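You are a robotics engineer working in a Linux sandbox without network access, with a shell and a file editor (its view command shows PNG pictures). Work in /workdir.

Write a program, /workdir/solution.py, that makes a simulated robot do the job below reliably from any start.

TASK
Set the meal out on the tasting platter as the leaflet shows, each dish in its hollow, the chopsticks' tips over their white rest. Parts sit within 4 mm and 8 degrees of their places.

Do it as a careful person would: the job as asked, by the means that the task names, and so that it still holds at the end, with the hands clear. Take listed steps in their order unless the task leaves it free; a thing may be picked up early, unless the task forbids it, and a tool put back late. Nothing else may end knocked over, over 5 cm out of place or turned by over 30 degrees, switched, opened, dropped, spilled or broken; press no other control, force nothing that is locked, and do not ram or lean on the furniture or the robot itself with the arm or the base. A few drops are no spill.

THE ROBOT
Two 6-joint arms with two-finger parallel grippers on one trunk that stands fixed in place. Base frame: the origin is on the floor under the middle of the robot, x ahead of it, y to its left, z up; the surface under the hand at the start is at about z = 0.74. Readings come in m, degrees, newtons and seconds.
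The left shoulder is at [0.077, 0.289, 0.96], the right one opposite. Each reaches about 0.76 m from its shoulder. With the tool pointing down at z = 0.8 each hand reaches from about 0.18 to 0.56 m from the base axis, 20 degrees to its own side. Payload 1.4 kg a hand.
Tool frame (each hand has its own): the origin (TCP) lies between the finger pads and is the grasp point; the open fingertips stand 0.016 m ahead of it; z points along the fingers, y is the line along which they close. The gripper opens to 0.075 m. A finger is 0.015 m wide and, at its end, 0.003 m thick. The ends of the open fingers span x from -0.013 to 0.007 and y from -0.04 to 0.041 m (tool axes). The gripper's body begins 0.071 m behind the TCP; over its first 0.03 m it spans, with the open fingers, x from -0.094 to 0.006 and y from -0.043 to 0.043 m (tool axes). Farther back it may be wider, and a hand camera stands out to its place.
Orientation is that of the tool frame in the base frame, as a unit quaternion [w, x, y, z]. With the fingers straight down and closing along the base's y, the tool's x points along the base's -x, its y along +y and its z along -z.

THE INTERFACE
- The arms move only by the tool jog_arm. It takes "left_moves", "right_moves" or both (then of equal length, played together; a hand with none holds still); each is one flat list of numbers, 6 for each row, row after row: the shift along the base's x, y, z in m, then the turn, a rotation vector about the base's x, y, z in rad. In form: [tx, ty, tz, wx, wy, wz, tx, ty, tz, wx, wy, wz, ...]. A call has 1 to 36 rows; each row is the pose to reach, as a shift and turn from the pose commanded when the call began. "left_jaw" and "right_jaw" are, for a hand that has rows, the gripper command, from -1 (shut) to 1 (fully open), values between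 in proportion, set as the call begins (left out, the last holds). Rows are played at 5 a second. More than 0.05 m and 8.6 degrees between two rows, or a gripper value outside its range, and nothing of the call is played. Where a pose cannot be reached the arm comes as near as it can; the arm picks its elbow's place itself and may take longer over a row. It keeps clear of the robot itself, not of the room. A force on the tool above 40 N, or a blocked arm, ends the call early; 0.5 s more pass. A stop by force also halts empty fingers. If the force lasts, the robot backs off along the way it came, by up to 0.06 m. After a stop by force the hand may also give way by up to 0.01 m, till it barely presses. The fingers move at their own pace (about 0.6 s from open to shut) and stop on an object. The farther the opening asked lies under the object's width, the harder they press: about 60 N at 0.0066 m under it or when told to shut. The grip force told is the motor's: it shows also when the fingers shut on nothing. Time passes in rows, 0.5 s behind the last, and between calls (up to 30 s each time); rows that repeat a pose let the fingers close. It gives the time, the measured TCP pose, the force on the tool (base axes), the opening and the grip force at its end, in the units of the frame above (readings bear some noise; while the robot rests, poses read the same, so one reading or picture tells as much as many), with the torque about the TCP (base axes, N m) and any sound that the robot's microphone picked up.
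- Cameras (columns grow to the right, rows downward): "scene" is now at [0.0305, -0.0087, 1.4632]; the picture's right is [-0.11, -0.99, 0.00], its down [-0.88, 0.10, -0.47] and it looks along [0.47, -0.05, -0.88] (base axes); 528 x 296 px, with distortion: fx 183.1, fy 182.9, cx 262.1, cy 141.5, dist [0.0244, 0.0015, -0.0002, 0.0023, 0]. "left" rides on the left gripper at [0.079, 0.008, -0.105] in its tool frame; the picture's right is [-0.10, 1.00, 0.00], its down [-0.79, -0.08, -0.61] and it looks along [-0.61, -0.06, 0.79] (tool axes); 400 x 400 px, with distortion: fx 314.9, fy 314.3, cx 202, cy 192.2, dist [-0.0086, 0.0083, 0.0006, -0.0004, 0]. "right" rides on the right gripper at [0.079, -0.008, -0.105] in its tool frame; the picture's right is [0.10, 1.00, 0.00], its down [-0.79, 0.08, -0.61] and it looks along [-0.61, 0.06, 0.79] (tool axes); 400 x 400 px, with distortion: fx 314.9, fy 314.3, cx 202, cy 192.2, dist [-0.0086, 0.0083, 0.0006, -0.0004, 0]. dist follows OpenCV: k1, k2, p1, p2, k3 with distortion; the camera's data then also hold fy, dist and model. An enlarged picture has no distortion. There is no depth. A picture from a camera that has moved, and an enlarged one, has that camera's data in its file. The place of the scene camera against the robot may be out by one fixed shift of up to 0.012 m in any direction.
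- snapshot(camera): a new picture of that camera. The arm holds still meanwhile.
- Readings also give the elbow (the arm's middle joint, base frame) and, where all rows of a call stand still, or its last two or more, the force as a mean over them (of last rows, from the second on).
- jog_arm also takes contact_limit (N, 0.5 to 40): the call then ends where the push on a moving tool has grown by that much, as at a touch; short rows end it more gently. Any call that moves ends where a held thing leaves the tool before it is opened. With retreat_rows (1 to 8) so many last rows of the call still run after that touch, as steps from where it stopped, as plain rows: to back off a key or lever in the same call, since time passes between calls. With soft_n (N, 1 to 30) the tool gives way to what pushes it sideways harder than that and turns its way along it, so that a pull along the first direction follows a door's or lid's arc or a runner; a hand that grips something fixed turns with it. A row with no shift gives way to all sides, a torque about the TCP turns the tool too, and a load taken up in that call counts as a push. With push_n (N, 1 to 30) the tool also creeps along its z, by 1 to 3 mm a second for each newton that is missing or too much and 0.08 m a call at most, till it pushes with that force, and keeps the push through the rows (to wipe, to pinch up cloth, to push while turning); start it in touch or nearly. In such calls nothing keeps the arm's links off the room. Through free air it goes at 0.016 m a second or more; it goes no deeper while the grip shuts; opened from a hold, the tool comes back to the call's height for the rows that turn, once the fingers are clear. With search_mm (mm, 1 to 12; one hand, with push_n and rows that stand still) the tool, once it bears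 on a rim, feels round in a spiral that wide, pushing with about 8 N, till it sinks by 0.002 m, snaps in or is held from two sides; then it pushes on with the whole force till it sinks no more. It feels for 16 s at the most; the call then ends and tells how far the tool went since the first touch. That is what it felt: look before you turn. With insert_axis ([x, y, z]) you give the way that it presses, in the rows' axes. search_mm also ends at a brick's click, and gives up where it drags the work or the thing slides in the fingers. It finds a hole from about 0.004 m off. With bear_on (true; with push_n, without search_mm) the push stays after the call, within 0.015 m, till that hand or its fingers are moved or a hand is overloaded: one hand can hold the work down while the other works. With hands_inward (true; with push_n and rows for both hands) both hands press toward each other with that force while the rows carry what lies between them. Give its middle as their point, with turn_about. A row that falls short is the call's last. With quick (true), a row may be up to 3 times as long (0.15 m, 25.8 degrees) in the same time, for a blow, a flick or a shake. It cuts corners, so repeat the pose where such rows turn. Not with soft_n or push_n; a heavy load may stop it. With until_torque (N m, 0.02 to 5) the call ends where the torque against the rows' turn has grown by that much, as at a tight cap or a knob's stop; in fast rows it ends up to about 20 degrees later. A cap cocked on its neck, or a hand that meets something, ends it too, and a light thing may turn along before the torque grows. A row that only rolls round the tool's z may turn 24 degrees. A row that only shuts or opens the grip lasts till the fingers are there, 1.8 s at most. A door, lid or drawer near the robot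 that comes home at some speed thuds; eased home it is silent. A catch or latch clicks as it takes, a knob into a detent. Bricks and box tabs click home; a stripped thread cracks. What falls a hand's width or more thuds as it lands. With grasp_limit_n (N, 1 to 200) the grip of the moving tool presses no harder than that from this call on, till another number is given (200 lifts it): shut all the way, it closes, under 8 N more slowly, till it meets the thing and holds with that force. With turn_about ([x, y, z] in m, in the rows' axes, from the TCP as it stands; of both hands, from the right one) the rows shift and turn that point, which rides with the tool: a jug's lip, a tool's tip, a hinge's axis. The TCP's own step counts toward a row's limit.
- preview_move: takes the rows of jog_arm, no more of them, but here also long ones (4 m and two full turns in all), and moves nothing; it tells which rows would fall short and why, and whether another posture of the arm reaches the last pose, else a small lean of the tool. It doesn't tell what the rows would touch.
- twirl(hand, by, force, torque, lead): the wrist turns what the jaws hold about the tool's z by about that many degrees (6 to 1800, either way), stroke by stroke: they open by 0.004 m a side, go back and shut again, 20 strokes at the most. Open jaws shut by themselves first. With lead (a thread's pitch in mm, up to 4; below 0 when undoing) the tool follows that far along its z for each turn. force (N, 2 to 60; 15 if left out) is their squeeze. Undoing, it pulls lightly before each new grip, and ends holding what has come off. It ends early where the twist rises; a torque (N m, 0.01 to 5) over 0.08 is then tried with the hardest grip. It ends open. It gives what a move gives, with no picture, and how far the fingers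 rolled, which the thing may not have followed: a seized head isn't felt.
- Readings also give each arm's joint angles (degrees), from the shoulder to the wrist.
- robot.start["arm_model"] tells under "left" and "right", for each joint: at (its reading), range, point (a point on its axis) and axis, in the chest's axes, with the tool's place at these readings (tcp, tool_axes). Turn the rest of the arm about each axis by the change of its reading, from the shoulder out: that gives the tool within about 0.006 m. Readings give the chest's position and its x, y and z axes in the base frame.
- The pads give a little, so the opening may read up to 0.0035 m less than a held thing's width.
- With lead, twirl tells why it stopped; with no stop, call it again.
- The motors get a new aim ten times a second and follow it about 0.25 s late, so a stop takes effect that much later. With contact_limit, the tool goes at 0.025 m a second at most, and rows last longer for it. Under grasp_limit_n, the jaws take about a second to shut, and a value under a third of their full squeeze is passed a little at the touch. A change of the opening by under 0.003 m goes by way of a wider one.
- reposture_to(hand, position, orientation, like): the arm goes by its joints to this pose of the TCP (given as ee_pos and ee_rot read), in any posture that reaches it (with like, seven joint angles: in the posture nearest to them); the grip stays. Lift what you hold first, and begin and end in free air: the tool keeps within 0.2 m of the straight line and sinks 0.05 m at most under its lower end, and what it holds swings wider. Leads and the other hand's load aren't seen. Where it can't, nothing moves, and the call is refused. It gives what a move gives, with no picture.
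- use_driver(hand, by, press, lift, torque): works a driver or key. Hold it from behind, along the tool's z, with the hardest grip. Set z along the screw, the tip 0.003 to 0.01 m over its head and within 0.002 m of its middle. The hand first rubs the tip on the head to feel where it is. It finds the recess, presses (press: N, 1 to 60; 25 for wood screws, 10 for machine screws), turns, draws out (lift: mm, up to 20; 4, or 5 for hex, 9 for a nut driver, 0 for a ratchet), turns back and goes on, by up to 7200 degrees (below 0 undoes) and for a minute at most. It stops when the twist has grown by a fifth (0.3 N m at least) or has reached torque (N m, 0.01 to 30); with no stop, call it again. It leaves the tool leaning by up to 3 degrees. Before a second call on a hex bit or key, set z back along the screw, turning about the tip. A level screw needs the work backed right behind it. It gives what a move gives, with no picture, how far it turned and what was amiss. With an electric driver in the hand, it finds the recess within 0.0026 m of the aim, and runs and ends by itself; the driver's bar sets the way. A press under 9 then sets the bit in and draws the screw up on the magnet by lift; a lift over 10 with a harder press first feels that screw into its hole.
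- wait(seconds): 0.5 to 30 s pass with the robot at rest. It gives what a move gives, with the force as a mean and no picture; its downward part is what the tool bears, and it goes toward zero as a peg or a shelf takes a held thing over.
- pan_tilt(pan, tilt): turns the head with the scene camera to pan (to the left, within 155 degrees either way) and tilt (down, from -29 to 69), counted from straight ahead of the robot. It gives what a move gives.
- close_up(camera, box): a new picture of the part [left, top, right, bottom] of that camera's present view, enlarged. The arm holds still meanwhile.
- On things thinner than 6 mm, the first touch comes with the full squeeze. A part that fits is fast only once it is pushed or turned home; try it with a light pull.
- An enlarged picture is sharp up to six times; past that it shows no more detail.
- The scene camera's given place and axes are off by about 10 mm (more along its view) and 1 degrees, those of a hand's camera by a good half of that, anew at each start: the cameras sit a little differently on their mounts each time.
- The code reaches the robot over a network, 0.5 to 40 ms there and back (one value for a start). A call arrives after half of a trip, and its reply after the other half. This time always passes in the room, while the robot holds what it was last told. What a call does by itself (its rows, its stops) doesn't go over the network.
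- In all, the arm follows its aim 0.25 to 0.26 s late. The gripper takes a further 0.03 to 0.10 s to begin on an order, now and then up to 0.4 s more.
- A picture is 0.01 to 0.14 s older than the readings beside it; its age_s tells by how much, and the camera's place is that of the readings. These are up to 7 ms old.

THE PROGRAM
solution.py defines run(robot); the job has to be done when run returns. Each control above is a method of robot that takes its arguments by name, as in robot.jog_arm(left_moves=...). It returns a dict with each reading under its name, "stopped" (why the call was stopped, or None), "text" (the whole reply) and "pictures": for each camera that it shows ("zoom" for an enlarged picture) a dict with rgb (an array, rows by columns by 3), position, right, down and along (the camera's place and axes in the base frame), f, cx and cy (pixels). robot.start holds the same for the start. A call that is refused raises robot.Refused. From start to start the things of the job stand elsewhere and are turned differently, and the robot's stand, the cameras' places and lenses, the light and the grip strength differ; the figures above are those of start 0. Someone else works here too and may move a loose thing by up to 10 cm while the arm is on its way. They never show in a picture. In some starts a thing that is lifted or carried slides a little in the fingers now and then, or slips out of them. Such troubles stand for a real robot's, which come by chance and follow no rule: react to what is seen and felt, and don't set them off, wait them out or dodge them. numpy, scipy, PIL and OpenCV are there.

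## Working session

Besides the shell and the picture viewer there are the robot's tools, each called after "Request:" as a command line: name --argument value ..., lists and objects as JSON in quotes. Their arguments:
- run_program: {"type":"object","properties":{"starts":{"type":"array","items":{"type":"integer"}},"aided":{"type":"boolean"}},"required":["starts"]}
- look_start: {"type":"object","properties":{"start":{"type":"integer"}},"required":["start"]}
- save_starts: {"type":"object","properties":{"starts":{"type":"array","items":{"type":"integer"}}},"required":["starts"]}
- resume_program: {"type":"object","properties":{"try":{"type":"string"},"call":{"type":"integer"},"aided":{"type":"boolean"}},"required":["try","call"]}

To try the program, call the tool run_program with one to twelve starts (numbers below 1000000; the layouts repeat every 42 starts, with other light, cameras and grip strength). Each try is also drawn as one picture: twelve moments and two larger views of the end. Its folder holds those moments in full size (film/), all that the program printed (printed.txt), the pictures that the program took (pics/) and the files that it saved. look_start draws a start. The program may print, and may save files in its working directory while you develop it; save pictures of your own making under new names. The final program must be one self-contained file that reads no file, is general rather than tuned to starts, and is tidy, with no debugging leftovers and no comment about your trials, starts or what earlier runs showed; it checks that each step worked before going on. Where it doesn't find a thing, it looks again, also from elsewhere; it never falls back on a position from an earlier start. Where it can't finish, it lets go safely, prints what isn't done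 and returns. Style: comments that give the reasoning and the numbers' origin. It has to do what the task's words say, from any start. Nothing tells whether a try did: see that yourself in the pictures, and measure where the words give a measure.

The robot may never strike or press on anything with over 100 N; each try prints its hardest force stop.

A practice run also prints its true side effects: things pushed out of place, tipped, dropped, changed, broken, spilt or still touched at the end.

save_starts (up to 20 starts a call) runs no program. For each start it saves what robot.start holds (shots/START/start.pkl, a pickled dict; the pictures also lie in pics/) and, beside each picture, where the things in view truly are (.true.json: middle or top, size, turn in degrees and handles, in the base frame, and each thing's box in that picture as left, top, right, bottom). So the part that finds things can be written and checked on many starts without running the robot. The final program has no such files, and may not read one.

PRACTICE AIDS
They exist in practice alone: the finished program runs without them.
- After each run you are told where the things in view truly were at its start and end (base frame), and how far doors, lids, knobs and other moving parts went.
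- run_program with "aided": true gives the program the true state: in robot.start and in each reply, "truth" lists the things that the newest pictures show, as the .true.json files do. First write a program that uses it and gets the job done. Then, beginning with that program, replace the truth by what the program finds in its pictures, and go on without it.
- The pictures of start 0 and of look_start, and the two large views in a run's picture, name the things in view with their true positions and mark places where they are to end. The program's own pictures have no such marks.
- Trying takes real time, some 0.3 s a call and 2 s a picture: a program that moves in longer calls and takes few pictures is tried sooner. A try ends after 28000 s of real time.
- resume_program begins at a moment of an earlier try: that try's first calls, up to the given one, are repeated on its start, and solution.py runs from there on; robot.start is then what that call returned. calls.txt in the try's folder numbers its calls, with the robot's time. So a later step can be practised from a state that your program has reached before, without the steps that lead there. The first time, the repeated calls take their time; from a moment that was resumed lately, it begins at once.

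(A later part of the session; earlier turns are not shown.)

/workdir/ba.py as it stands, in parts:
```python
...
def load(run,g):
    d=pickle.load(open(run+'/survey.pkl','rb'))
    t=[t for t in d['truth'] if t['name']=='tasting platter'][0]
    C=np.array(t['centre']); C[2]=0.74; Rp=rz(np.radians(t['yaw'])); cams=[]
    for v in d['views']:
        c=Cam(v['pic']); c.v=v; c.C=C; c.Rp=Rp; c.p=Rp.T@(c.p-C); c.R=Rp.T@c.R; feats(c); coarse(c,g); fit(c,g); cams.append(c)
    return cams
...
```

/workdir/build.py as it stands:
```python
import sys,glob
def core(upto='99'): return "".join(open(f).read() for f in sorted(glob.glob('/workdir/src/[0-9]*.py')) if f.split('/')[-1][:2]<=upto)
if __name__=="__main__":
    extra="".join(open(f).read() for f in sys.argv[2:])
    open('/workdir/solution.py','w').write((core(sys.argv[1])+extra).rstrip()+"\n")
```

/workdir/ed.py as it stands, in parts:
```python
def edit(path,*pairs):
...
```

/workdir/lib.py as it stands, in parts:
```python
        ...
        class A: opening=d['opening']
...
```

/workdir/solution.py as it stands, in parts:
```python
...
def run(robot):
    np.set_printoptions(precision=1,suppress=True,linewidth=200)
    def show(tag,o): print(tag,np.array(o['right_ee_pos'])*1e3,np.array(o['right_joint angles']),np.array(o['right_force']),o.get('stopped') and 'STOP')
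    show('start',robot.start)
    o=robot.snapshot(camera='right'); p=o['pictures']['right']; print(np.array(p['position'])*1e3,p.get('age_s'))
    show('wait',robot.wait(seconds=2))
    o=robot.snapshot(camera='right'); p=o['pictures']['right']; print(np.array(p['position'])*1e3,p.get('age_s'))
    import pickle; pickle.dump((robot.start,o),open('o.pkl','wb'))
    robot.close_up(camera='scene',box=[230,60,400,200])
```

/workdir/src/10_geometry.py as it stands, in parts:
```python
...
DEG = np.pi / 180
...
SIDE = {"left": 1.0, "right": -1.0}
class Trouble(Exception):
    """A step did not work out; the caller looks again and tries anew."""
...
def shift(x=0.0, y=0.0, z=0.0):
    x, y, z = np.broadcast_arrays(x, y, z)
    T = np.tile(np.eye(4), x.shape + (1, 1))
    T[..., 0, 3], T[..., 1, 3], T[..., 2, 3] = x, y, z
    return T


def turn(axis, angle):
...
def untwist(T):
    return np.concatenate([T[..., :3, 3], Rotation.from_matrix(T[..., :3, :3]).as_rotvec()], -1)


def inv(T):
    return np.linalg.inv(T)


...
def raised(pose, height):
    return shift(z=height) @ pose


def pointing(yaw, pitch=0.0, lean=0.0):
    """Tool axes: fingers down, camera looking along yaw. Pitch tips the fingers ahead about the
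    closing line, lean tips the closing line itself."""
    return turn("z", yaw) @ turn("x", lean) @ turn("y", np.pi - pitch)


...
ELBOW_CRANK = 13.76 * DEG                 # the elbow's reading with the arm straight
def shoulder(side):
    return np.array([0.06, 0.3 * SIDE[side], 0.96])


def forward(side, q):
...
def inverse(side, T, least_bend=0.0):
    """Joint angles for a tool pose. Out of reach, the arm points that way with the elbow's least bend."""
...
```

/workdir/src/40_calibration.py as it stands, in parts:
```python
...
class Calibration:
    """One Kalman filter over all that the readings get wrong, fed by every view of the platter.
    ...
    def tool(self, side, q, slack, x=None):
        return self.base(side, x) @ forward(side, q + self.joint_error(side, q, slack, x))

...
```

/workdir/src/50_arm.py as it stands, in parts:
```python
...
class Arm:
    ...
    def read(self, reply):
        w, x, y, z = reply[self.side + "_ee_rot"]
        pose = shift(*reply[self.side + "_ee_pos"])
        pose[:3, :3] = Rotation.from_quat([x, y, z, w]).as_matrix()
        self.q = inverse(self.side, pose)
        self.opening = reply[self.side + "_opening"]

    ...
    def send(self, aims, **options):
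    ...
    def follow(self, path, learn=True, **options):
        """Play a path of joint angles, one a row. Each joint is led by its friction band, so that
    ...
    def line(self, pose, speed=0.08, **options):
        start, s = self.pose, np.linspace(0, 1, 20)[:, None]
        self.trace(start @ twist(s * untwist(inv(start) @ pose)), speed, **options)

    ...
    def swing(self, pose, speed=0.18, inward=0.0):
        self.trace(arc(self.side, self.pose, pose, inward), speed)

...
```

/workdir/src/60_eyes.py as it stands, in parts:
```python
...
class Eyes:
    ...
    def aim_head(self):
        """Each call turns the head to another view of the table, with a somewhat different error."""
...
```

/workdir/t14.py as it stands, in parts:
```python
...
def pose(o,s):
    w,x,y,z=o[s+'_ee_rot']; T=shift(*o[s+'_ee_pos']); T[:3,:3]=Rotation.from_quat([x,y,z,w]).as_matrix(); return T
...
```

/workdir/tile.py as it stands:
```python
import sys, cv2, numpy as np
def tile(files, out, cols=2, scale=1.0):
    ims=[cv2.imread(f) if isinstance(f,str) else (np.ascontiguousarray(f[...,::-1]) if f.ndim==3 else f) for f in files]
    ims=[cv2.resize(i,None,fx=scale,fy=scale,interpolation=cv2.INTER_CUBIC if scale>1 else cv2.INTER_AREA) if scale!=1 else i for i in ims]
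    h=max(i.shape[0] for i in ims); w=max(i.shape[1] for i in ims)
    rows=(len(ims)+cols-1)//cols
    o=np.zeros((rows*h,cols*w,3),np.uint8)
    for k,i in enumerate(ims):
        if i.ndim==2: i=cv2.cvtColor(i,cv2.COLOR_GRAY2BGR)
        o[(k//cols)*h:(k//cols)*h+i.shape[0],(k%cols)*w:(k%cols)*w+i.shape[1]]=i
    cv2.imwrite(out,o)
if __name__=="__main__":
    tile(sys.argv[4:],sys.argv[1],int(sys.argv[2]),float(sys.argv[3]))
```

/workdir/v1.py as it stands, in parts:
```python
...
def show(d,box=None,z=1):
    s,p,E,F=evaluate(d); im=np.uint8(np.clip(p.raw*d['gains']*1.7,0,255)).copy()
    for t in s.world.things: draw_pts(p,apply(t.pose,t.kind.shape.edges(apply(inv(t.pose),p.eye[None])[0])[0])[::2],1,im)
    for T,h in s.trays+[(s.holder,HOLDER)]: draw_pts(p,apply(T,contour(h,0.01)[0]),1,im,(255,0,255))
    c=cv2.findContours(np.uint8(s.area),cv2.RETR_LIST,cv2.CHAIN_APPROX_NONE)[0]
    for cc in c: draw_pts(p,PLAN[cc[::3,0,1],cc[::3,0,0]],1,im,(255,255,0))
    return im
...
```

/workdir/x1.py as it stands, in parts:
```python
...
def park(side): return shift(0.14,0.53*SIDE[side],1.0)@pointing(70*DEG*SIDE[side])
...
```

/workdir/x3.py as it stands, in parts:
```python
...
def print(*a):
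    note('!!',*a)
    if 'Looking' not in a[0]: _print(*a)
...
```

Request:
resume_program --try "032_start41" --call 148 --aided true

```text
start 41: the program ran to its end; ended at 271 s after 4 calls; force stops 0; side effects: none; picture: runs/036_start41/film.png
truly, at the start (base frame, m): tasting platter middle [0.415, 0.048, 0.76], turned -89.0 degrees; nori sushi piece middle [0.466, 0.306, 0.756], turned 122.0 degrees; cucumber sushi piece middle [0.22, 0.345, 0.752], turned -31.0 degrees; sesame sushi piece middle [0.687, 0.386, 0.752], turned -38.0 degrees; sesame sushi piece middle [0.462, 0.404, 0.756], turned 132.0 degrees; nori sushi piece middle [0.563, 0.371, 0.752], turned -157.0 degrees; cucumber sushi piece middle [0.226, 0.495, 0.752], turned -50.0 degrees; lasagne square middle [0.46, -0.306, 0.762], turned -36.0 degrees; peanut sauce pot middle [0.248, -0.396, 0.756], turned -61.0 degrees; mint summer roll middle [0.594, -0.238, 0.758], turned -123.0 degrees; small cookie sandwich middle [0.349, -0.305, 0.761], turned -29.0 degrees; chopstick rest middle [0.221, -0.218, 0.751], turned 171.0 degrees; red chopstick middle [0.227, 0.076, 0.761], turned -93.0 degrees; red chopstick middle [0.251, 0.075, 0.761], turned -93.0 degrees; sushi tray middle [0.4, 0.36, 0.745], turned -90.0 degrees; takeaway tray middle [0.4, -0.275, 0.745], turned -90.0 degrees
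truly, at the end (base frame, m): tasting platter middle [0.415, 0.048, 0.76], turned -89.0 degrees; nori sushi piece middle [0.466, 0.306, 0.756], turned 122.0 degrees; cucumber sushi piece middle [0.22, 0.345, 0.752], turned -31.0 degrees; sesame sushi piece middle [0.687, 0.386, 0.752], turned -38.0 degrees; sesame sushi piece middle [0.462, 0.404, 0.756], turned 132.0 degrees; nori sushi piece middle [0.563, 0.371, 0.752], turned -157.0 degrees; cucumber sushi piece middle [0.226, 0.495, 0.752], turned -50.0 degrees; lasagne square middle [0.48, 0.174, 0.777], turned 91.0 degrees; peanut sauce pot middle [0.481, 0.099, 0.774], turned 79.0 degrees; mint summer roll middle [0.594, -0.238, 0.758], turned -123.0 degrees; small cookie sandwich middle [0.485, -0.082, 0.776], turned 2.0 degrees; chopstick rest middle [0.221, -0.218, 0.751], turned 171.0 degrees; red chopstick middle [0.227, 0.076, 0.761], turned -93.0 degrees; red chopstick middle [0.251, 0.075, 0.761], turned -93.0 degrees; takeaway tray middle [0.4, -0.275, 0.745], turned -90.0 degrees; sushi tray middle [0.4, 0.36, 0.745], turned -90.0 degrees
start [ 591.4 -239.8  851.6] [  7.3  62.4   0.   38.6  65.4  81.4 -47.9] [-13.9  -1.5  -1.4] None
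[ 535.4 -326.1  930.6] 0.019
wait [ 589.5 -239.8  850. ] [  7.3  62.7   0.   38.1  66.1  81.4 -47.9] [-13.1  -2.1   0.4] None
[ 534.4 -326.2  930.3] 0.019
```

```bash
cd /workdir; d=$(ls -d runs/* | tail -1); ls $d/pics | grep png; python3 tile.py my/a.png 3 1 $(ls $d/pics/*right.png | tail -2) $d/pics/*zoom.png
```

```text
176_right.png
178_right.png
179_zoom.png
```

View /workdir/my/a.png

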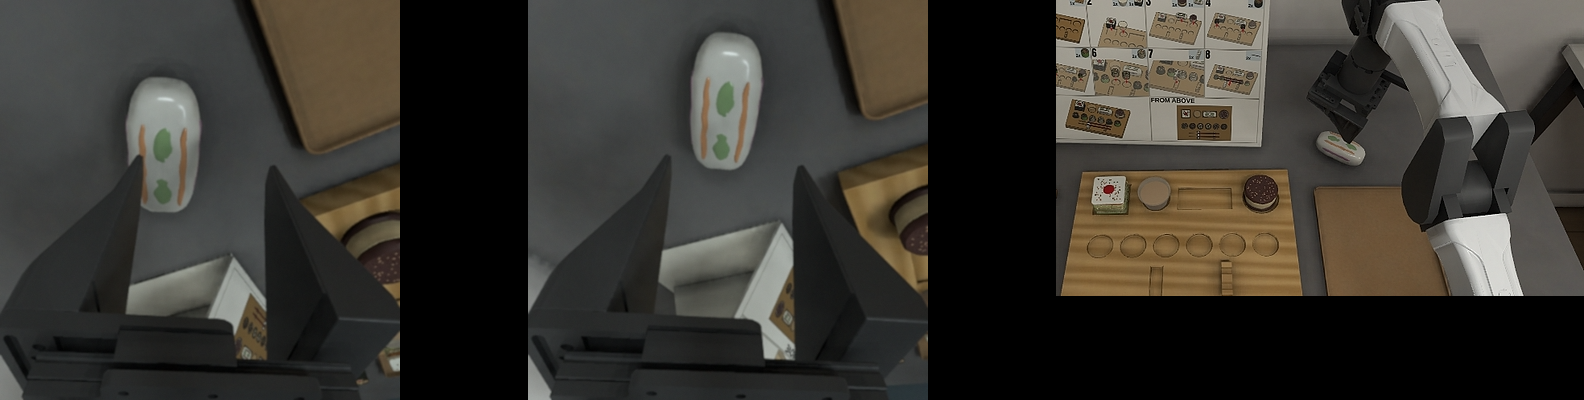

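```bash
cd /workdir; python3 - <<'E'
import pickle
s,o=pickle.load(open('runs/036_start41/o.pkl','rb'))
print(o.keys(), o['truth'][:2]); print(s['text'][:100]); print(s['right_ee_rot'])
E
cat > x8.py <<'E'
def run(robot):
    np.set_printoptions(precision=1,suppress=True,linewidth=200)
    cal=Calibration(); cal.x[:]=0; arm=Arm(robot,'right',cal); T0=arm.pose
    home=shift(*shoulder('right'))@turn('z',-65*DEG)@shift(0.21,0,0.055)@pointing(0,12*DEG)
    def pic():
        g=cv2.cvtColor(np.uint8(robot.snapshot(camera='right')['pictures']['right']['rgb']),cv2.COLOR_RGB2GRAY); return g
    def series(tag,n=3):
        ps=[pic()]; qs=[arm.q/DEG]; x=[arm.pose[:3,3]]
        for _ in range(n): o=robot.wait(seconds=0.6); arm.read(o); ps.append(pic()); qs.append(arm.q/DEG); x.append(arm.pose[:3,3])
        b=cv2.blur(ps[-1][:150],(31,31)); v,u=np.unravel_index(b[20:130,60:340].argmax(),(110,280)); v+=20; u+=60
        t=ps[-1][max(v-40,0):v+20,u-50:u+50]; loc=[np.array(cv2.minMaxLoc(cv2.matchTemplate(p,t,cv2.TM_CCOEFF_NORMED))[3]) for p in ps]
        print(tag,'px',*[l-loc[-1] for l in loc[:-1]],'q',qs[0][1:4],qs[-1][1:4],'dx',(x[0]-x[-1])*1e3,'F',np.array(o['right_force']))
    def go(tag,d,speed):
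        try:
            arm.swing(home,0.2); arm.swing(shift(d)@T0,speed); series(tag)
        except Trouble as t: print(tag,t)
    go('0 fast',0,0.2); go('-10 fast',-0.01,0.2); go('-25 fast',-0.025,0.2); go('-50 fast',-0.05,0.2); go('0 slow',0,0.1)
    arm.line(shift(-0.04)@T0,0.04); series('in40',2); arm.line(T0,0.04); series('out40',2)
    arm.line(shift(-0.04)@T0,0.04); arm.line(T0,0.2); series('out40 fast',2)
E
python3 build.py 50 x8.py
```

```text
dict_keys(['stopped', 'text', 'taken', 'truth', 'pictures']) [{'name': 'tasting platter', 'centre': [0.415, 0.048, 0.76], 'size': [0.37, 0.25, 0.041], 'yaw': -89.0, 'tilt': 0, 'foot_top_z': [0.74, 0.781]}, {'name': 'nori sushi piece', 'centre': [0.466, 0.306, 0.756], 'size': [0.038, 0.038, 0.025], 'yaw': 122.0, 'tilt': 0, 'foot_top_z': [0.744, 0.769]}]
t: 268.5
left_ee_pos: [0.2278, 0.4441, 1.0117]
left_ee_rot: [0.095, -0.362, 0.927, 0.026]
left_force
[0.138, -0.466, 0.874, 0.028]
```

Request:
resume_program --try "032_start41" --call 148 --aided true

```text
start 41: the program ran to its end; ended at 357 s after 64 calls; force stops 0; side effects: none; picture: runs/037_start41/film.png
truly, at the start (base frame, m): tasting platter middle [0.415, 0.048, 0.76], turned -89.0 degrees; nori sushi piece middle [0.466, 0.306, 0.756], turned 122.0 degrees; cucumber sushi piece middle [0.22, 0.345, 0.752], turned -31.0 degrees; sesame sushi piece middle [0.687, 0.386, 0.752], turned -38.0 degrees; sesame sushi piece middle [0.462, 0.404, 0.756], turned 132.0 degrees; nori sushi piece middle [0.563, 0.371, 0.752], turned -157.0 degrees; cucumber sushi piece middle [0.226, 0.495, 0.752], turned -50.0 degrees; lasagne square middle [0.46, -0.306, 0.762], turned -36.0 degrees; peanut sauce pot middle [0.248, -0.396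, 0.756], turned -61.0 degrees; mint summer roll middle [0.594, -0.238, 0.758], turned -123.0 degrees; small cookie sandwich middle [0.349, -0.305, 0.761], turned -29.0 degrees; chopstick rest middle [0.221, -0.218, 0.751], turned 171.0 degrees; red chopstick middle [0.227, 0.076, 0.761], turned -93.0 degrees; red chopstick middle [0.251, 0.075, 0.761], turned -93.0 degrees; sushi tray middle [0.4, 0.36, 0.745], turned -90.0 degrees; takeaway tray middle [0.4, -0.275, 0.745], turned -90.0 degrees
truly, at the end (base frame, m): tasting platter middle [0.415, 0.048, 0.76], turned -89.0 degrees; nori sushi piece middle [0.466, 0.306, 0.756], turned 122.0 degrees; cucumber sushi piece middle [0.22, 0.345, 0.752], turned -31.0 degrees; sesame sushi piece middle [0.687, 0.386, 0.752], turned -38.0 degrees; sesame sushi piece middle [0.462, 0.404, 0.756], turned 132.0 degrees; nori sushi piece middle [0.563, 0.371, 0.752], turned -157.0 degrees; cucumber sushi piece middle [0.226, 0.495, 0.752], turned -50.0 degrees; lasagne square middle [0.48, 0.174, 0.777], turned 91.0 degrees; peanut sauce pot middle [0.481, 0.099, 0.774], turned 79.0 degrees; mint summer roll middle [0.594, -0.238, 0.758], turned -123.0 degrees; small cookie sandwich middle [0.485, -0.082, 0.776], turned 2.0 degrees; chopstick rest middle [0.221, -0.218, 0.751], turned 171.0 degrees; red chopstick middle [0.227, 0.076, 0.761], turned -93.0 degrees; red chopstick middle [0.251, 0.075, 0.761], turned -93.0 degrees; takeaway tray middle [0.4, -0.275, 0.745], turned -90.0 degrees; sushi tray middle [0.4, 0.36, 0.745], turned -90.0 degrees
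0 fast px [-39  54] [-3  7] [0 0] q [63.5 37.8 66. ] [64.  36.8 67. ] dx [ 1.5 -1.3 -0.2] F [ 1.6 -0.3  0.6]
-10 fast px [-15  18] [0 0] [0 0] q [59.2 47.2 62.2] [59.3 45.9 62.5] dx [-4.5 -0.7 -5.4] F [-6.4 -1.3 -0.2]
-25 fast px [0 0] [0 0] [0 0] q [53.4 56.7 57.1] [53.5 56.6 57.1] dx [-0.1 -0.3 -0.1] F [-7.6 -1.4 -0.5]
-50 fast px [0 1] [0 0] [0 0] q [45.8 70.2 50.6] [45.9 70.1 50.6] dx [-0.2 -0.3  0. ] F [-6.5 -0.4 -0.9]
0 slow px [-20  23] [0 1] [0 0] q [62.5 39.8 65.1] [62.4 39.5 65. ] dx [-2.4 -0.4 -2.6] F [-10.7  -2.2  -1.2]
in40 px [ 16 -17] [0 0] q [49.  63.5 53.7] [49.  64.  53.7] dx [ 2.4 -0.   2.3] F [ 8.5 -0.3  0.8]
out40 px [-26  29] [0 0] q [62.5 38.4 65.9] [63.  37.  66.2] dx [-3.4 -0.3 -2.4] F [-10.   -0.1  -1.1]
out40 fast px [-24  27] [-13  14] q [61. 40. 64.] [61.5 39.4 64.8] dx [1.1 0.5 1.5] F [-12.7  -1.4  -2.2]
```

```bash
cd /workdir; python3 - <<'E'
s=open('x8.py').read()
i=s.index("    go('0 fast'")
s=s[:i]+'''    robot.wait(seconds=2)
    def W(): arm.read(robot.wait(seconds=1.5))
    def T(f,*a):
        try: f(*a)
        except Trouble as t: print('TROUBLE',str(t)[:80])
    for sp in (0.02,0.01):
        arm.line(shift(-0.04)@T0,0.04); W(); arm.line(T0,sp); series(f'out40 {sp}',2)
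    for sp in (0.04,0.02):
        arm.line(shift(z=-0.03)@T0,sp); series(f'down30 {sp}',2); arm.line(T0,sp); series(f'up30 {sp}',2)
    # elbow steps at one degree a row
    q0=inverse('right',T0)
    def bend(e,n):
        q=q0+(e*DEG-q0[2])*np.array([0,-.49,1,-.51,0,0]); arm.follow(np.linspace(arm.q,q,n+1)[1:])
    for e in (35,33,31,29,27):
        T(bend,e,3); series(f'elbow {e}',2)
    T(bend,40,13); series('to 40 1/row',2)
    T(bend,60,10); series('to 60 2/row',2)
    T(bend,40,10); series('to 40 2/row',2)
    T(bend,30,10); series('to 30 1/row',2)
    T(bend,45,10); W()
    def off(tag): print(tag,(forward('right',arm.q)-arm.aim)[:3,3]*1e3,untwist(inv(arm.aim)@forward('right',arm.q))[3:]/DEG)
    T(arm.swing,home,0.2); off('home')
    T(arm.swing,T0,0.2); T(arm.line,raised(T0,0.07),0.06); print(arm.q/DEG)
    T(arm.swing,home,0.2); off('home after')
    w=Rotation.from_matrix(home[:3,:3]).as_quat()[[3,0,1,2]]
    o=robot.reposture_to(hand='right',position=home[:3,3].tolist(),orientation=w.tolist()); arm.read(o); arm.aim=home; off('reposture'); print(o['text'][:12],o['text'][-200:])
    T(arm.swing,shift(-0.1)@T0,0.2); off('away'); T(arm.swing,home,0.2); off('home again')
'''
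open('x8.py','w').write(s)
E
python3 build.py 50 x8.py
```

```text
(no output)
```

Request:
resume_program --try "032_start41" --call 148 --aided false

```text
start 41: the program ran to its end; ended at 387 s after 104 calls; force stops 3, the hardest at 40 N; side effects: none; picture: runs/038_start41/film.png
truly, at the start (base frame, m): tasting platter middle [0.415, 0.048, 0.76], turned -89.0 degrees; nori sushi piece middle [0.466, 0.306, 0.756], turned 122.0 degrees; cucumber sushi piece middle [0.22, 0.345, 0.752], turned -31.0 degrees; sesame sushi piece middle [0.687, 0.386, 0.752], turned -38.0 degrees; sesame sushi piece middle [0.462, 0.404, 0.756], turned 132.0 degrees; nori sushi piece middle [0.563, 0.371, 0.752], turned -157.0 degrees; cucumber sushi piece middle [0.226, 0.495, 0.752], turned -50.0 degrees; lasagne square middle [0.46, -0.306, 0.762], turned -36.0 degrees; peanut sauce pot middle [0.248, -0.396, 0.756], turned -61.0 degrees; mint summer roll middle [0.594, -0.238, 0.758], turned -123.0 degrees; small cookie sandwich middle [0.349, -0.305, 0.761], turned -29.0 degrees; chopstick rest middle [0.221, -0.218, 0.751], turned 171.0 degrees; red chopstick middle [0.227, 0.076, 0.761], turned -93.0 degrees; red chopstick middle [0.251, 0.075, 0.761], turned -93.0 degrees; sushi tray middle [0.4, 0.36, 0.745], turned -90.0 degrees; takeaway tray middle [0.4, -0.275, 0.745], turned -90.0 degrees
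truly, at the end (base frame, m): tasting platter middle [0.415, 0.048, 0.76], turned -89.0 degrees; nori sushi piece middle [0.466, 0.306, 0.756], turned 122.0 degrees; cucumber sushi piece middle [0.22, 0.345, 0.752], turned -31.0 degrees; sesame sushi piece middle [0.687, 0.386, 0.752], turned -38.0 degrees; sesame sushi piece middle [0.462, 0.404, 0.756], turned 132.0 degrees; nori sushi piece middle [0.563, 0.371, 0.752], turned -157.0 degrees; cucumber sushi piece middle [0.226, 0.495, 0.752], turned -50.0 degrees; lasagne square middle [0.48, 0.174, 0.777], turned 91.0 degrees; peanut sauce pot middle [0.481, 0.099, 0.774], turned 79.0 degrees; mint summer roll middle [0.594, -0.238, 0.758], turned -123.0 degrees; small cookie sandwich middle [0.485, -0.082, 0.776], turned 2.0 degrees; chopstick rest middle [0.221, -0.218, 0.751], turned 171.0 degrees; red chopstick middle [0.227, 0.076, 0.761], turned -93.0 degrees; red chopstick middle [0.251, 0.075, 0.761], turned -93.0 degrees; sushi tray middle [0.4, 0.36, 0.745], turned -90.0 degrees; takeaway tray middle [0.4, -0.275, 0.745], turned -90.0 degrees
out40 0.02 px [-1  0] [0 0] q [63.6 38.9 66.2] [63.8 38.6 66.4] dx [-0.3  0.1 -0.2] F [-10.5  -0.5  -2.6]
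out40 0.01 px [0 0] [0 0] q [63.6 37.9 66.3] [63.6 37.9 66.3] dx [ 0.   0.1 -0. ] F [-1.9  0.1 -0.5]
down30 0.04 px [0 0] [0 0] q [63.4 44.2 59.3] [63.4 44.2 59.3] dx [0.1 0.1 0. ] F [9.8 0.9 0.3]
up30 0.04 px [0 0] [0 0] q [61.1 38.5 65.4] [61.1 38.4 65.4] dx [-0.1  0.1 -0.1] F [-8.1 -0.3 -1.3]
down30 0.02 px [0 0] [0 0] q [63.6 45.5 58.8] [63.6 45.5 58.8] dx [ 0.  -0.2  0. ] F [-4.9  0.   0.9]
up30 0.02 px [0 0] [0 0] q [62.3 37.9 65.7] [62.3 37.9 65.7] dx [0.1 0.1 0.1] F [7.4 1.  1.1]
elbow 35 px [0 0] [0 0] q [64.  36.1 66.2] [64.1 36.  66.2] dx [-0.1  0.   0. ] F [-8.9 -2.  -1. ]
elbow 33 px [-4  5] [0 0] q [66.2 32.1 69. ] [66.  31.8 68.8] dx [-2.  -0.2 -2.5] F [-11.1  -1.5  -0.7]
TROUBLE the right arm was stopped: stopped in row 4 (right hand): the force on the tool 
elbow 31 px [  8 -11] [0 0] q [67.8 32.5 68.6] [67.8 32.5 68.4] dx [-0.6  0.1 -0.2] F [11.9  1.1  0.7]
TROUBLE the right arm was stopped: stopped in row 4 (right hand): the force on the tool 
elbow 29 px [-3  2] [0 0] q [65.4 31.1 69.2] [65.4 31.1 68.9] dx [-1.5 -0.  -0.5] F [10.7  1.8  0.4]
elbow 27 px [  6 -12] [ 11 -14] q [64.5 31.9 68.3] [66.2 32.8 68.9] dx [ 9.7  0.4 21. ] F [11.6  2.1 -0.5]
to 40 1/row px [0 0] [0 0] q [58.6 45.1 62.2] [58.6 45.1 62.3] dx [ 0.  -0.1 -0.1] F [7.1 1.6 0.5]
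to 60 2/row px [0 0] [0 0] q [49.5 63.6 52.8] [49.5 63.7 52.8] dx [ 0.1  0.1 -0. ] F [ 7.5  1.5 -0.4]
to 40 2/row px [0 0] [0 0] q [57.9 46.1 61.6] [57.7 46.4 61.3] dx [-0.2  0.  -0.1] F [-8.4 -0.6 -1.6]
to 30 1/row px [0 0] [0 0] q [62.4 37.5 66.1] [62.4 37.3 66.2] dx [-0.1  0.  -0.2] F [-10.5  -0.2  -1.7]
home [-5.5 -2.4 -0.1] [-0.9  0.3 -0.8]
[  7.2  56.2  35.5  73.4  -8.5 -48. ]
home after [-6.1 -2.9  0.4] [-1.2  0.2 -0.7]
reposture [-0.9  1.  -2. ] [-0.4 -0.1  0.1]
t: 376.5
lef lbow: [0.0422, -0.2574, 1.2148]
chest position: [-0.0, -0.0001, 0.9602]
chest axes: [[1.0, 0.0, 0.0], [0.0, 1.0, 0.0], [0.0, 0.0, 1.0]]
head pan, tilt: [0.1, 55.1]
stops so far: 3, the hardest at 40 N
away [-4.3 -3.   1.6] [0.2 0.6 1. ]
home again [ 2.5  0.1 -2.1] [-0.2  0.5 -0.6]
```

```bash
cd /workdir; cat > t14.py <<'E'
from lib import *
C=pickle.load(open(glob.glob(f'runs/032*/calls.pkl')[0],'rb'))
def pose(o,s):
    w,x,y,z=o[s+'_ee_rot']; T=shift(*o[s+'_ee_pos']); T[:3,:3]=Rotation.from_quat([x,y,z,w]).as_matrix(); return T
np.set_printoptions(precision=1)
for s in ['left']:
  st=pickle.load(open('shots/41/start.pkl','rb')); A=pose(st,s)
  for i,(n,k,o) in enumerate(C,1):
    if n=='jog_arm' and s+'_moves' in k:
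        r=np.array(k[s+'_moves'][-6:]); A=A.copy(); A[:3,3]+=r[:3]; A[:3,:3]=Rotation.from_rotvec(r[3:]).as_matrix()@A[:3,:3]
        T=pose(o,s); last=o['text'].split('\n')[-1]
        if 213<i<352: print(i,T[:3,3]*1e3,(T-A)[:3,3]*1e3,(inverse(s,T)-inverse(s,A))/DEG,'e%.0f'%(inverse(s,T)[2]/DEG),'F',np.array(o[s+'_force']),'' if last.startswith('stops') else last[:170])
        if o['stopped']: A=T
E
python3 t14.py | sed 's/  */ /g; s/\[ /[/g; s/ \]/]/g'; grep -n "rise" src/70*
```

```text
215 [325.1 120.4 872.] [1.8 -1.3 3.5] [0.3 -0.1 -0.9 0.7 0.6 -0.2] e114 F [0. -0.5 0.7] 
217 [324.6 121.4 871.7] [-0.6 1.2 -0.7] [0.1 0.1 0.1 0.2 -0.1 0.] e114 F [-2.8 2. -0.5] 
218 [242.7 -49.4 848.3] [0.8 0.1 1.7] [0.3 -0.5 0.3 -0.3 0.6 0.9] e91 F [-0.9 4.6 0.1] 
220 [245.5 -47.4 892.8] [-0.9 2. -8.5] [0. 0.9 0.7 -0.5 0.1 0.2] e86 F [-1. -0.5 -3.] 
221 [234. 445.6 1011.3] [3.5 1.3 0.2] [-0.5 0.6 -0.6 -0.2 -0.1 0.4] e106 F [1.7 1.3 1.1] 
230 [326. 121.2 873.8] [2.3 -1.2 4.4] [0.3 -0.3 -0.8 0.6 0.3 0.1] e114 F [0.2 -0.1 1.4] 
232 [233.2 447.9 1011.] [2. -1.4 -4.5] [-0.4 0.7 0.4 -0.3 0.3 0.4] e106 F [0.9 -0.8 -2.4] 
236 [315.5 400.8 874.8] [2.8 -0.3 3.5] [-0.1 0.1 -1. 0.7 0.3 -0.5] e130 F [-1.1 0.7 1.7] 
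238 [233.4 447.4 1011.3] [2.5 -2. -4.1] [-0.5 0.7 0.4 -0.3 0.5 0.3] e106 F [0.6 -0.2 -1.5] 
242 [320.1 422.5 875.3] [-2.9 -0.3 1.5] [0.2 -0.4 0.2 0.5 0. -0.1] e112 F [-3.7 -1.1 -0.2] 
244 [232.2 448.2 1011.4] [1.4 -1.3 -3.3] [-0.3 0.4 0.4 -0.3 0.4 0.6] e106 F [0.9 -0.8 -1.8] 
249 [369.9 228.7 873.8] [-1.2 1.5 2.] [0.2 -0.3 -0.1 0.6 -0. -0.1] e104 F [-5.5 0.9 0.1] 
251 [233. 447.2 1010.] [1.9 -2.1 -3.8] [-0.6 0.7 0.3 -0.1 0.3 0.4] e106 F [1.9 -0.5 -1.3] 
270 [326.4 121. 869.9] [3.6 -2.7 1.] [0. 0.9 -1.4 0.7 -0. 0.6] e114 F [2.3 -1.6 1.8] 
272 [325.7 121.8 868.3] [0.3 -1.1 -1.4] [-0.2 0.5 -0.3 0.2 -0.2 0.5] e114 F [-2.3 1.5 0.3] 
273 [241.8 -52. 846.4] [1.5 -1.7 -1.5] [0.3 0.9 -1.2 0.8 0.8 1.5] e91 F [-2.7 3.9 -0.1] 
275 [246.5 -50. 886.8] [0.7 0.3 -11.6] [0.1 2.6 -1.3 0.9 0.2 0.7] e84 F [-1.3 0.5 -1.9] 
276 [234.3 444.3 1006.3] [4.6 -0.3 -2.4] [-1.1 1. -0.2 -0.4 -0.2 0.6] e107 F [1.3 0.2 0.8] 
285 [326. 122.5 871.5] [3. -2.2 0.9] [-0.1 0.7 -1. 0.4 -0.2 0.5] e114 F [-0.9 1.8 2.1] 
287 [232.8 445.8 1007.5] [3. -3.1 -6.7] [-0.7 0.9 0.8 -0.5 0.8 1.] e107 F [1.2 0.9 -1.] 
291 [314.8 400.4 874.] [3.5 -2. 0.8] [-0.9 0.2 -0.3 -0.2 -0.4 -0.6] e131 F [-0.3 0.9 2.2] 
293 [232.5 445.7 1009.1] [2.9 -3.8 -6.4] [-0.8 1.1 0.6 -0.2 0.7 0.6] e106 F [1. 0.2 -1.2] 
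297 [320.4 423.2 874.7] [-1. -2.8 -1.9] [-0.1 0.5 -0.1 0.4 0.7 0.4] e112 F [-5. -3.4 -1.2] 
299 [232.1 446.1 1007.7] [2.5 -3.9 -7.8] [-0.8 1. 1. -0.5 0.6 0.7] e106 F [1.4 0.5 -1.2] 
303 [373.1 229.4 874.1] [0.8 0.1 -2.2] [0.1 1. -0.7 0.5 0.3 0.6] e103 F [-6.9 3.1 -0.8] 
305 [232.6 446.6 1009.1] [2.9 -3.6 -6.6] [-0.9 1. 0.7 -0.3 0.6 0.7] e106 F [0.6 -0.1 -1.2] 
309 [524.1 348. 878.6] [0.1 -0.4 -0.5] [-0.1 1.3 -2.2 1.5 0. 0.6] e37 F [-12. -1.7 -2.] 
311 [233.6 448. 1008.7] [6.4 -0.6 -3.] [-0.8 1.2 -0.3 -0.6 0.7 0.7] e106 F [2.4 1.1 1.1] 
315 [490.7 111.2 880.4] [2. -1.5 0.6] [-0. 1.7 -3.3 1.8 0.2 0.5] e35 F [-13.2 5.3 -1.] 
317 [234.9 447.8 1010.5] [6.5 -1.5 -2.8] [-1.1 1.3 -0.4 -0.3 0.6 0.6] e106 F [2. 1.6 1.1] 
321 [234.8 446.9 1010.1] [2.2 -2.5 -3.6] [-0.7 0.8 0.1 0. 0.3 0.4] e106 F [-0.5 -0.5 -1.4] 
322 [469.4 307.4 847.5] [-0.8 -1.6 -0.7] [-0.3 0.6 -0.9 1.1 -0.1 -0.3] e89 F [-5.5 1.2 -0.4] 
324 [470.9 306. 797.3] [5.7 -0.5 4.1] [-0.2 0.4 -1.7 1. -0.6 0.1] e94 F [0.7 0.1 2.3] 
326 [470.3 305.5 794.8] [5.7 -1.5 3.3] [-0.2 0.7 -2.1 1.5 -0.1 0.5] e94 F [-0.1 -0.2 1.5] 
327 [468.6 306.9 778.8] [5.1 -2.8 3.1] [-0.4 0.4 -1.5 0.9 -0.2 0.7] e95 F [-0.9 0.5 0.9] 
328 [467.4 307.5 772.1] [5.5 -1.9 2.5] [-0.4 0.5 -1.6 1. -0.4 0.7] e96 F [-1.2 -0.1 0.7] 
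329 [467.8 308.4 772.7] [1.5 -3.1 -2.] [-0.6 0.8 -0.9 0.5 -0.4 0.3] e96 F [-2. 0.7 0.1] 
330 [467.2 308.5 788.6] [-2.5 -3.6 -11.8] [-0.6 2.3 -0.9 0.5 -0. 0.4] e94 F [0. -0.5 -1.1] 
332 [466. 308.6 804.7] [-2.4 -3.7 -11.6] [-0.6 2.1 -0.6 0.3 -0.2 0.3] e92 F [0.5 0. -2.5] 
333 [392.6 -41.2 814.9] [4.5 0.1 0.] [0.3 1.5 -2.8 1.5 0.3 1.5] e46 F [-6. 7. -0.5] 
334 [394.6 -43. 812.] [4.3 -1.9 -1.6] [0.3 2.4 -4.3 2.3 0.7 1.5] e46 F [3. -1.8 -0.8] 
336 [395.8 -44.6 805.8] [5.8 -3.7 4.] [0.3 2. -4.9 2.7 0.7 1.2] e46 F [-0.1 -0.2 1.3] 
337 [393.1 -42.4 809.6] [3.4 -2. -4.6] [0.2 2.7 -4.2 2.1 0.6 1.1] e46 F [4.3 -4. -0.1] 
339 [393.8 -43.1 801.9] [2.8 -1.2 -3.7] [0.2 2.6 -4.1 2.4 0.6 1.1] e47 F [1.2 -1.6 -0.5] 
340 [389.6 -39.1 806.6] [1.3 -0. -7.4] [0.3 2.9 -3.8 2.2 0.8 1.2] e46 F [-3.6 4.7 -1.4] 
342 [393.5 -43.2 801.1] [2.9 -1.3 -4.4] [0.2 3.3 -5.2 3.1 0.5 1.1] e46 F [4.1 -3.4 -0.4] 
343 [391.4 -40.7 802.6] [0.6 0.9 -10.8] [0.2 3.4 -3.8 2.2 0.6 1.2] e46 F [-1.8 0.8 -2.3] 
345 [394. -43.3 801.8] [3.1 -1.5 -3.8] [0.2 3.2 -5.1 3. 0.5 1.2] e46 F [3.3 -1.7 0.] 
346 [394.9 -44.1 795.3] [4. -2.3 -1.8] [0.3 2.8 -4.9 2.8 0.7 1.2] e47 F [5.1 -5.7 1.8] 
347 [394.6 -44.2 795.1] [3.9 -2.3 -0.5] [0.2 1.9 -3.5 1.8 0.5 1.4] e49 F [-4.6 6.3 -0.1] 
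348 [400.7 -46.2 802.4] [2. -4.3 1.6] [-0.2 1.3 -3. 1.5 0.2 0.8] e47 F [-5.3 4.5 0.2] 
349 [408.9 -47. 845.4] [3. -3. -0.5] [-0.1 2.8 -5.2 2.7 -0. 0.9] e37 F [-2.4 1.9 0.3] 
350 [233.5 445.7 1007.6] [6.4 -1.6 -2.1] [-1.1 1.1 -0.4 -0.3 0.6 0.6] e107 F [2. 0.7 2.1] 
19:        self.rise = height - tip_height[0] + 6 * MM       # takes the fingertips clear of its top
```

```bash
cd /workdir; cp -r src src_bak4; cat ed.py; cat > /tmp/e1.py <<'E'
from ed import edit
edit('10',(("# The joints' ranges, less","JOINT_HIGH"),'''# The joints' ranges, less about a degree and a half for the command's lead. The elbow keeps 21
# degrees from straight: that costs 9 mm of reach, and from about 18 the readings show 40 N on the tool.
JOINT_LOW = np.array([-120, -60, 35, -86, -86, -116]) * DEG
'''))
E
PYTHONPATH=. python3 /tmp/e1.py; grep -n -A6 "The joints' ranges" src/10*
```

```text
def edit(path,*pairs):
    import glob
    path=glob.glob('/workdir/src/%s*'%path)[0] if path[:2].isdigit() else path
    s=open(path).read()
    for old,new in pairs:
        if isinstance(old,tuple):
            i=s.index(old[0]); old=s[i:(s.index(old[1],i) if old[1] else len(s))]
        assert s.count(old)==1,(path,old,s.count(old))
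        s=s.replace(old,new)
    open(path,'w').write(s)
130:# The joints' ranges, less about a degree and a half for the command's lead. The elbow keeps 21
131-# degrees from straight: that costs 9 mm of reach, and from about 18 the readings show 40 N on the tool.
132-JOINT_LOW = np.array([-120, -60, 35, -86, -86, -116]) * DEG
133-JOINT_HIGH = np.array([120, 116, 165, 86, 86, 116]) * DEG
134-
135-
136-def joint_margin(q):
```

```bash
cd /workdir; cat > /tmp/e2.py <<'E'
from ed import edit
edit('50',
("""        self.slack = np.zeros(6)          # where each joint is within its play, -1 to 1
""","""        self.slack = np.zeros(6)          # where each joint is within its play, -1 to 1
        self.least_bend = JOINT_LOW[2] - DEG - ELBOW_CRANK
"""),
("""        self.opening = reply[self.side + "_opening"]
""","""        self.opening = reply[self.side + "_opening"]
        self.reading = {name: np.ravel(reply[self.side + key]).tolist() for name, key in
                        (("position", "_ee_pos"), ("orientation", "_ee_rot"), ("like", "_joint angles"))}

    def anchor(self):
        \"\"\"Make the pose that is read the aim. A stop of either arm shifts both aims, by up to 25 mm.\"\"\"
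        with suppress(self.robot.Refused):
            reply = self.robot.reposture_to(hand=self.side, **self.reading)
            self.aim = forward(self.side, self.q)
            self.read(reply)
"""),
("""        if stopped:
            raise Trouble(f"the {self.side} arm was stopped: {stopped}")
""","""        if stopped:
            if "force" in stopped and self.q[2] < ELBOW_CRANK + self.least_bend + 4 * DEG:
                self.least_bend += 3 * DEG    # this arm seems to end short of the usual reach
            raise Trouble(f"the {self.side} arm was stopped: {stopped}")
"""),
("""        length = np.r_[0, np.cumsum(length + 1e-9)]
""","""        # If a nearly straight elbow turns fast, the hand trails by centimetres that the readings don't
        # show. This allows it 2 degrees a row at 38 degrees, half of what it keeps up with.
        length = np.maximum(length, np.abs(np.diff(np.log(np.maximum(way[:, 2] - 25 * DEG, 5 * DEG)))) / 0.15)
        length = np.r_[0, np.cumsum(length + 1e-9)]
"""),
("self.slack, 14 * DEG)","self.slack, self.least_bend)"))
edit('75',
("LIFT = 0.045                              # the hand comes and goes upright over this height\n",
 "LIFT = 0.03                               # the hand comes and goes straight over this height\n"),
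("(np.linalg.norm(apart[:, :3, 3], axis=1) < 0.03)","(np.linalg.norm(apart[:, :2, 3], axis=1) < 0.04)"))
edit('90',
("        arm.line(raised(arm.pose, LIFT), 0.04)\n","        arm.line(raised(arm.pose, 0.045), 0.04)\n"),
("""            self.eyes.aim_head()
        while True:
""","""            self.eyes.aim_head()
        self.park(*SIDE)
        for arm in self.arms.values():
            arm.anchor()
        while True:
"""))
E
PYTHONPATH=. python3 /tmp/e2.py; grep -n "LIFT" src/*; cat src/70*
cat > x8.py <<'E'
def run(robot):
    np.set_printoptions(precision=1,suppress=True,linewidth=200)
    cal=Calibration(); cal.x[:]=0; arm=Arm(robot,'right',cal); L=Arm(robot,'left',cal); T0=arm.pose
    home=shift(*shoulder('right'))@turn('z',-65*DEG)@shift(0.21,0,0.055)@pointing(0,12*DEG)
    def pic(): return cv2.cvtColor(np.uint8(robot.snapshot(camera='right')['pictures']['right']['rgb']),cv2.COLOR_RGB2GRAY)
    def series(tag,n=2):
        ps=[pic()]
        for _ in range(n): o=robot.wait(seconds=0.6); arm.read(o); ps.append(pic())
        b=cv2.blur(ps[-1][:150],(31,31)); v,u=np.unravel_index(b[20:130,60:340].argmax(),(110,280)); v+=20; u+=60
        t=ps[-1][max(v-40,0):v+20,u-50:u+50]; loc=[np.array(cv2.minMaxLoc(cv2.matchTemplate(p,t,cv2.TM_CCOEFF_NORMED))[3]) for p in ps]
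        print(tag,'px',*[l-loc[-1] for l in loc[:-1]],'q',arm.q[1:4]/DEG,'F',np.array(o['right_force']))
    def probe(a,tag):
        A=a.aim.copy(); m=[]
        for d in ((.03,.03,.03),(-.03,-.03,-.03),(.03,-.03,.03),(-.03,.03,-.03)):
            a.send(np.array([shift(*np.multiply(d,s))@A for s in (.5,1,1,.7,.4,.2,.1,0,0)])); m.append((forward(a.side,a.q)-A)[:3,3])
        print(tag,np.mean(m,0)*1e3)
    arm.swing(home,0.2); probe(arm,'plain')
    for dz in (0,0.004,-0.004,0.02):
        arm.send(np.array([shift(z=dz)@forward('right',arm.q)]*2)); t=robot.wait(seconds=0.5)['t']; arm.anchor(); print('took',robot.wait(seconds=0.5)['t']-t-.5); probe(arm,f'anchored {dz}')
    L.anchor(); probe(L,'left'); L.send(np.array([shift(z=0.004)@forward('left',L.q)]*2)); arm.anchor(); probe(L,'left after right anchored')
    arm.swing(T0,0.2); series('swing'); arm.line(raised(arm.pose,0.06),0.04); series('lift'); arm.line(shift(-0.04)@T0,0.08); series('in'); arm.line(T0,0.08); series('out')
E
python3 build.py 50 x8.py
```

```text
src/75_planner.py:22:LIFT = 0.03                               # the hand comes and goes straight over this height
src/75_planner.py:69:        q = self.cal.joints(side, np.array([poses, raised(poses, LIFT)]))
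# ---------------------------------------------------------------- the things
# A thing's frame lies in the middle of its underside. A chopstick's x runs from tip to butt.

class Kind:
    """Measures of a thing, and the ways to take it and to put it down."""

    def __init__(self, name, halves, height, shape, colours, turns, tip_heights, grips=((0, 0, 0),),
                 pitches=(), leans=(0,), skews=(0,), tips=(0,)):
        self.name, self.halves, self.height, self.shape, self.colours = name, halves, height, shape, colours
        self.middle = np.array([0, 0, height / 2, 1])
        self.round = len(halves) == 1
        self.half_x, self.half_y = halves[0], halves[-1]
        rim = contour(halves, 8 * MM)[0]
        self.hull = np.r_[rim, rim + (0, 0, height)]
        # Holds: the tool's pose on the thing, with the fingertips so many mm over its underside. A grip
        # is the way that the camera looks (degrees), the place along the thing (mm), and a cost.
        forms = [np.hstack(form) for form in product(grips, PITCHES + pitches, leans, tip_heights)]
        yaw, offset, cost, pitch, lean, tip_height = (np.array(forms) * (DEG, MM, 1, DEG, DEG, MM)).T
        self.rise = height - tip_height[0] + 6 * MM       # takes the fingertips clear of its top
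        level = (tip_height + 8 * MM * np.cos(pitch) + 7.5 * MM * np.abs(np.sin(pitch))
                 + self.half_y * np.abs(np.sin(lean)))
        self.holds = shift(offset, 0, level) @ pointing(yaw, pitch, lean) @ shift(*-PAD_MIDDLE)
        self.hold_costs = (cost + (pitch / (42 * DEG)) ** 2 + (lean / (10 * DEG)) ** 2
                           + (tip_height - tip_height[0]) / (2 * MM))
        # Where reach is short, a thing is taken askew, and the pads set it straight; or it is put
        # down tipped about its middle, and settles. A chopstick has four like sides: it is taken
        # tipped about its middle, and put down on one edge, from which it falls flat into its groove.
        self.turns = turn("z", np.arange(turns) * 2 * np.pi / turns)
        slim = height < 0.01
        self.pick_ways = self.ways(tips if slim else (0,), skews, 25, self.middle)
        self.put_ways = self.ways(tips, (0,), 14 if slim else 6, (0, -self.half_y, 0) if slim else self.middle)

    def ways(self, tips, skews, scale, pivot):
        """Turns of the thing that a hold may be applied to, with their costs."""
        tip, skew = np.array([(tip, skew) for tip in tips for skew in skews], float).T
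        pivot = shift(pivot[0], pivot[1] * np.sign(tip), pivot[2])
        odd = pivot @ turn("z", skew * DEG) @ turn("x", tip * DEG) @ inv(pivot)
        costs = (tip / scale) ** 2 + 2 * (skew / 15) ** 2
        return (self.turns[:, None] @ odd).reshape(-1, 4, 4), np.tile(costs, len(self.turns))

    def width(self, hold):
        """The thing's extent between the pads."""
        return np.ptp(self.hull @ hold[..., :3, 1, None], axis=-2)[..., 0]


def either_way(*values):
    return (0, *values, *-np.array(values))


PAD_MIDDLE = np.array([-2, 0, 8]) * MM    # in the tool frame
PITCHES = (0, 10, 20, 28, 35, 40, 44, 48, 51)
FAR = (54, 56, 58)                        # each degree of pitch adds 2 mm of reach, till the camera meets the table
# The measures, outlines (in mm) and colours were taken from close-ups. A colour is given in the
# pictures' three channels, with the brightness counted from the table's.
SUSHI = {name: Kind(name + " sushi", (0.019,), 0.025, shape, {"top": top, "side": side}, 24, (11, 15), pitches=FAR)
         for name, shape, top, side in [("nori", drum(18.2, 18.1), (0.27, 0.14, 0.02), (-1.05, 0.09, 0.075)),
                                        ("cucumber", drum(18.2, 18.0), (0.27, 0.14, 0.035), (-0.2, 0.13, 0.285)),
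                                        ("sesame", drum(18.7, 17.8), (0.62, 0.057, 0.03), (0.23, 0.07, 0.027))]}
LASAGNE = Kind("lasagne", (0.027, 0.027), 0.036,
               Solid(square(27, 6, -1), square(27, 6, 33.8), seams=[square(27, 6, 30)]),
               {"top": (0.75, 0.02, 0.0), "middle": (-0.12, 0.46, -0.48)}, 4, (14, 20),
               grips=((0, 0, 0), (0, -11, 1.5)), pitches=FAR, skews=either_way(12, 19))
POT = Kind("sauce pot", (0.0275,), 0.033,
           Solid(circle(20, -1), circle(27.3, 31.3), seams=[circle(24, 22.8)], clear=True),
           {"top": (0.48, 0.11, 0.014), "side": (0.15, 0.085, 0.01)}, 24, (14, 19), pitches=FAR)
COOKIE = Kind("cookie", (0.0285,), 0.034,
              Solid(circle(27.9, 0.8), circle(27.3, 30.8), seams=[circle(27.3, 24.8)]),
              {"top": (-0.3, 0.13, -0.075)}, 24, (14, 19), pitches=FAR)
ROLL = Kind("summer roll", (0.046, 0.021), 0.036, Solid(*loaf(46.2, 21, 17.6, 16.6)),
            {"top": (0.745, 0.02, 0.014)}, 2, (10, 15), grips=((0, 0, 0), (0, 16, 0.2), (0, -16, 0.2)),
            pitches=(-15, -30, 54), leans=either_way(6, 11), skews=either_way(15, 28, 38), tips=either_way(4, 8))
REST = Kind("white rest", (0.008, 0.026), 0.022, Grooved(box_corners(0.008, 0.026, 0, 0.0211)),
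            {"top": (0.78, -0.005, 0.01)}, 2, (9, 14), grips=((90, 0, 0), (0, 0, 0)),
            pitches=(-15, -30), tips=either_way(4))
# Its place along its length shows best where an end of the red lies within 60 mm on the camera's side.
STICK = Kind("chopstick", (0.105, 0.003), 0.006, Lacquered(post(-43.7, 2.5), post(105.3, 2.9)),
             {"top": (-0.2, 0.33, -0.3)}, 1, (-4, 1.8),
             grips=((0, 10, 0), (180, 47, 0.1), (0, -12, 0.3), (0, 35, 0.8), (180, 15, 0.8), (180, -10, 1)),
             pitches=(-15, -30, -40), tips=either_way(5, 10, 15, 20, 28, 36))
STICK_TIP = (0.37, 0.13, 0.04)            # the colour of its bare wood
STICK_SEAT = 0.037                        # a chopstick's underside over the table, on the rests
STICK_GAP = 0.024                         # between the rests' two grooves

# The leaflet's steps 2 to 8: for each the kinds and their places on the platter.
SUSHI_ORDER = ("nori", "cucumber", "sesame", "sesame", "nori", "cucumber")


def in_hollow(kind, name):
    return kind, shift(*HOLLOWS[name][:2], HOLLOW_FLOOR - MM * (kind is POT))     # the pot's is deeper


STEPS = [[in_hollow(LASAGNE, "lasagne"), in_hollow(POT, "pot")],
         [in_hollow(COOKIE, "cookie"), in_hollow(ROLL, "roll")],
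         *[[in_hollow(kind, f"sushi{i}") for i, there in enumerate(SUSHI_ORDER) if there == name]
           for name, kind in SUSHI.items()],
         [in_hollow(REST, "rest")],
         [(STICK, shift(0, REST_ROW + side * STICK_GAP / 2, STICK_SEAT)) for side in (1, -1)]]
PLACES = [part for step in STEPS for part in step]


class Thing:
    def __init__(self, kind, pose):
        self.kind, self.pose, self.touched = kind, pose, False

    @property
    def middle(self):
        return (self.pose @ self.kind.middle)[:3]

    @property
    def hull(self):
        return apply(self.pose, self.kind.hull)

    @property
    def block(self):
        kind = self.kind
        return block(self.pose, kind.half_x, kind.half_y, self.hull[:, 2].max(), kind.half_x * kind.round)


def block(pose, half_x, half_y, top, corner=0.0):
    """An obstacle: an upright box with rounded corners that reaches from the table to top."""
    return np.array([pose[0, 3], pose[1, 3], yaw_of(pose), half_x, half_y, top, corner])


def clearance(points, blocks):
    """For each set of points the least distance to the blocks: below 0 inside, 0.03 m at most."""
    least = np.full(points.shape[:-2], 0.03)
    low, high = points.reshape(-1, 3).min(0) - 0.03, points.reshape(-1, 3).max(0) + 0.03
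    for x, y, yaw, half_x, half_y, top, corner in blocks:
        reach = np.hypot(half_x, half_y)
        if top < low[2] or (low[:2] > (x + reach, y + reach)).any() or (high[:2] < (x - reach, y - reach)).any():
            continue
        d = np.abs((points[..., :2] - (x, y)) @ turn("z", yaw)[:2, :2]) - (half_x - corner, half_y - corner)
        aside = np.hypot(*np.moveaxis(np.maximum(d, 0), -1, 0)) + np.minimum(d.max(-1), 0) - corner
        above = points[..., 2] - top
        distance = np.where((aside > 0) & (above > 0), np.hypot(aside, above), np.maximum(aside, above))
        least = np.minimum(least, distance.min(-1))
    return least
```

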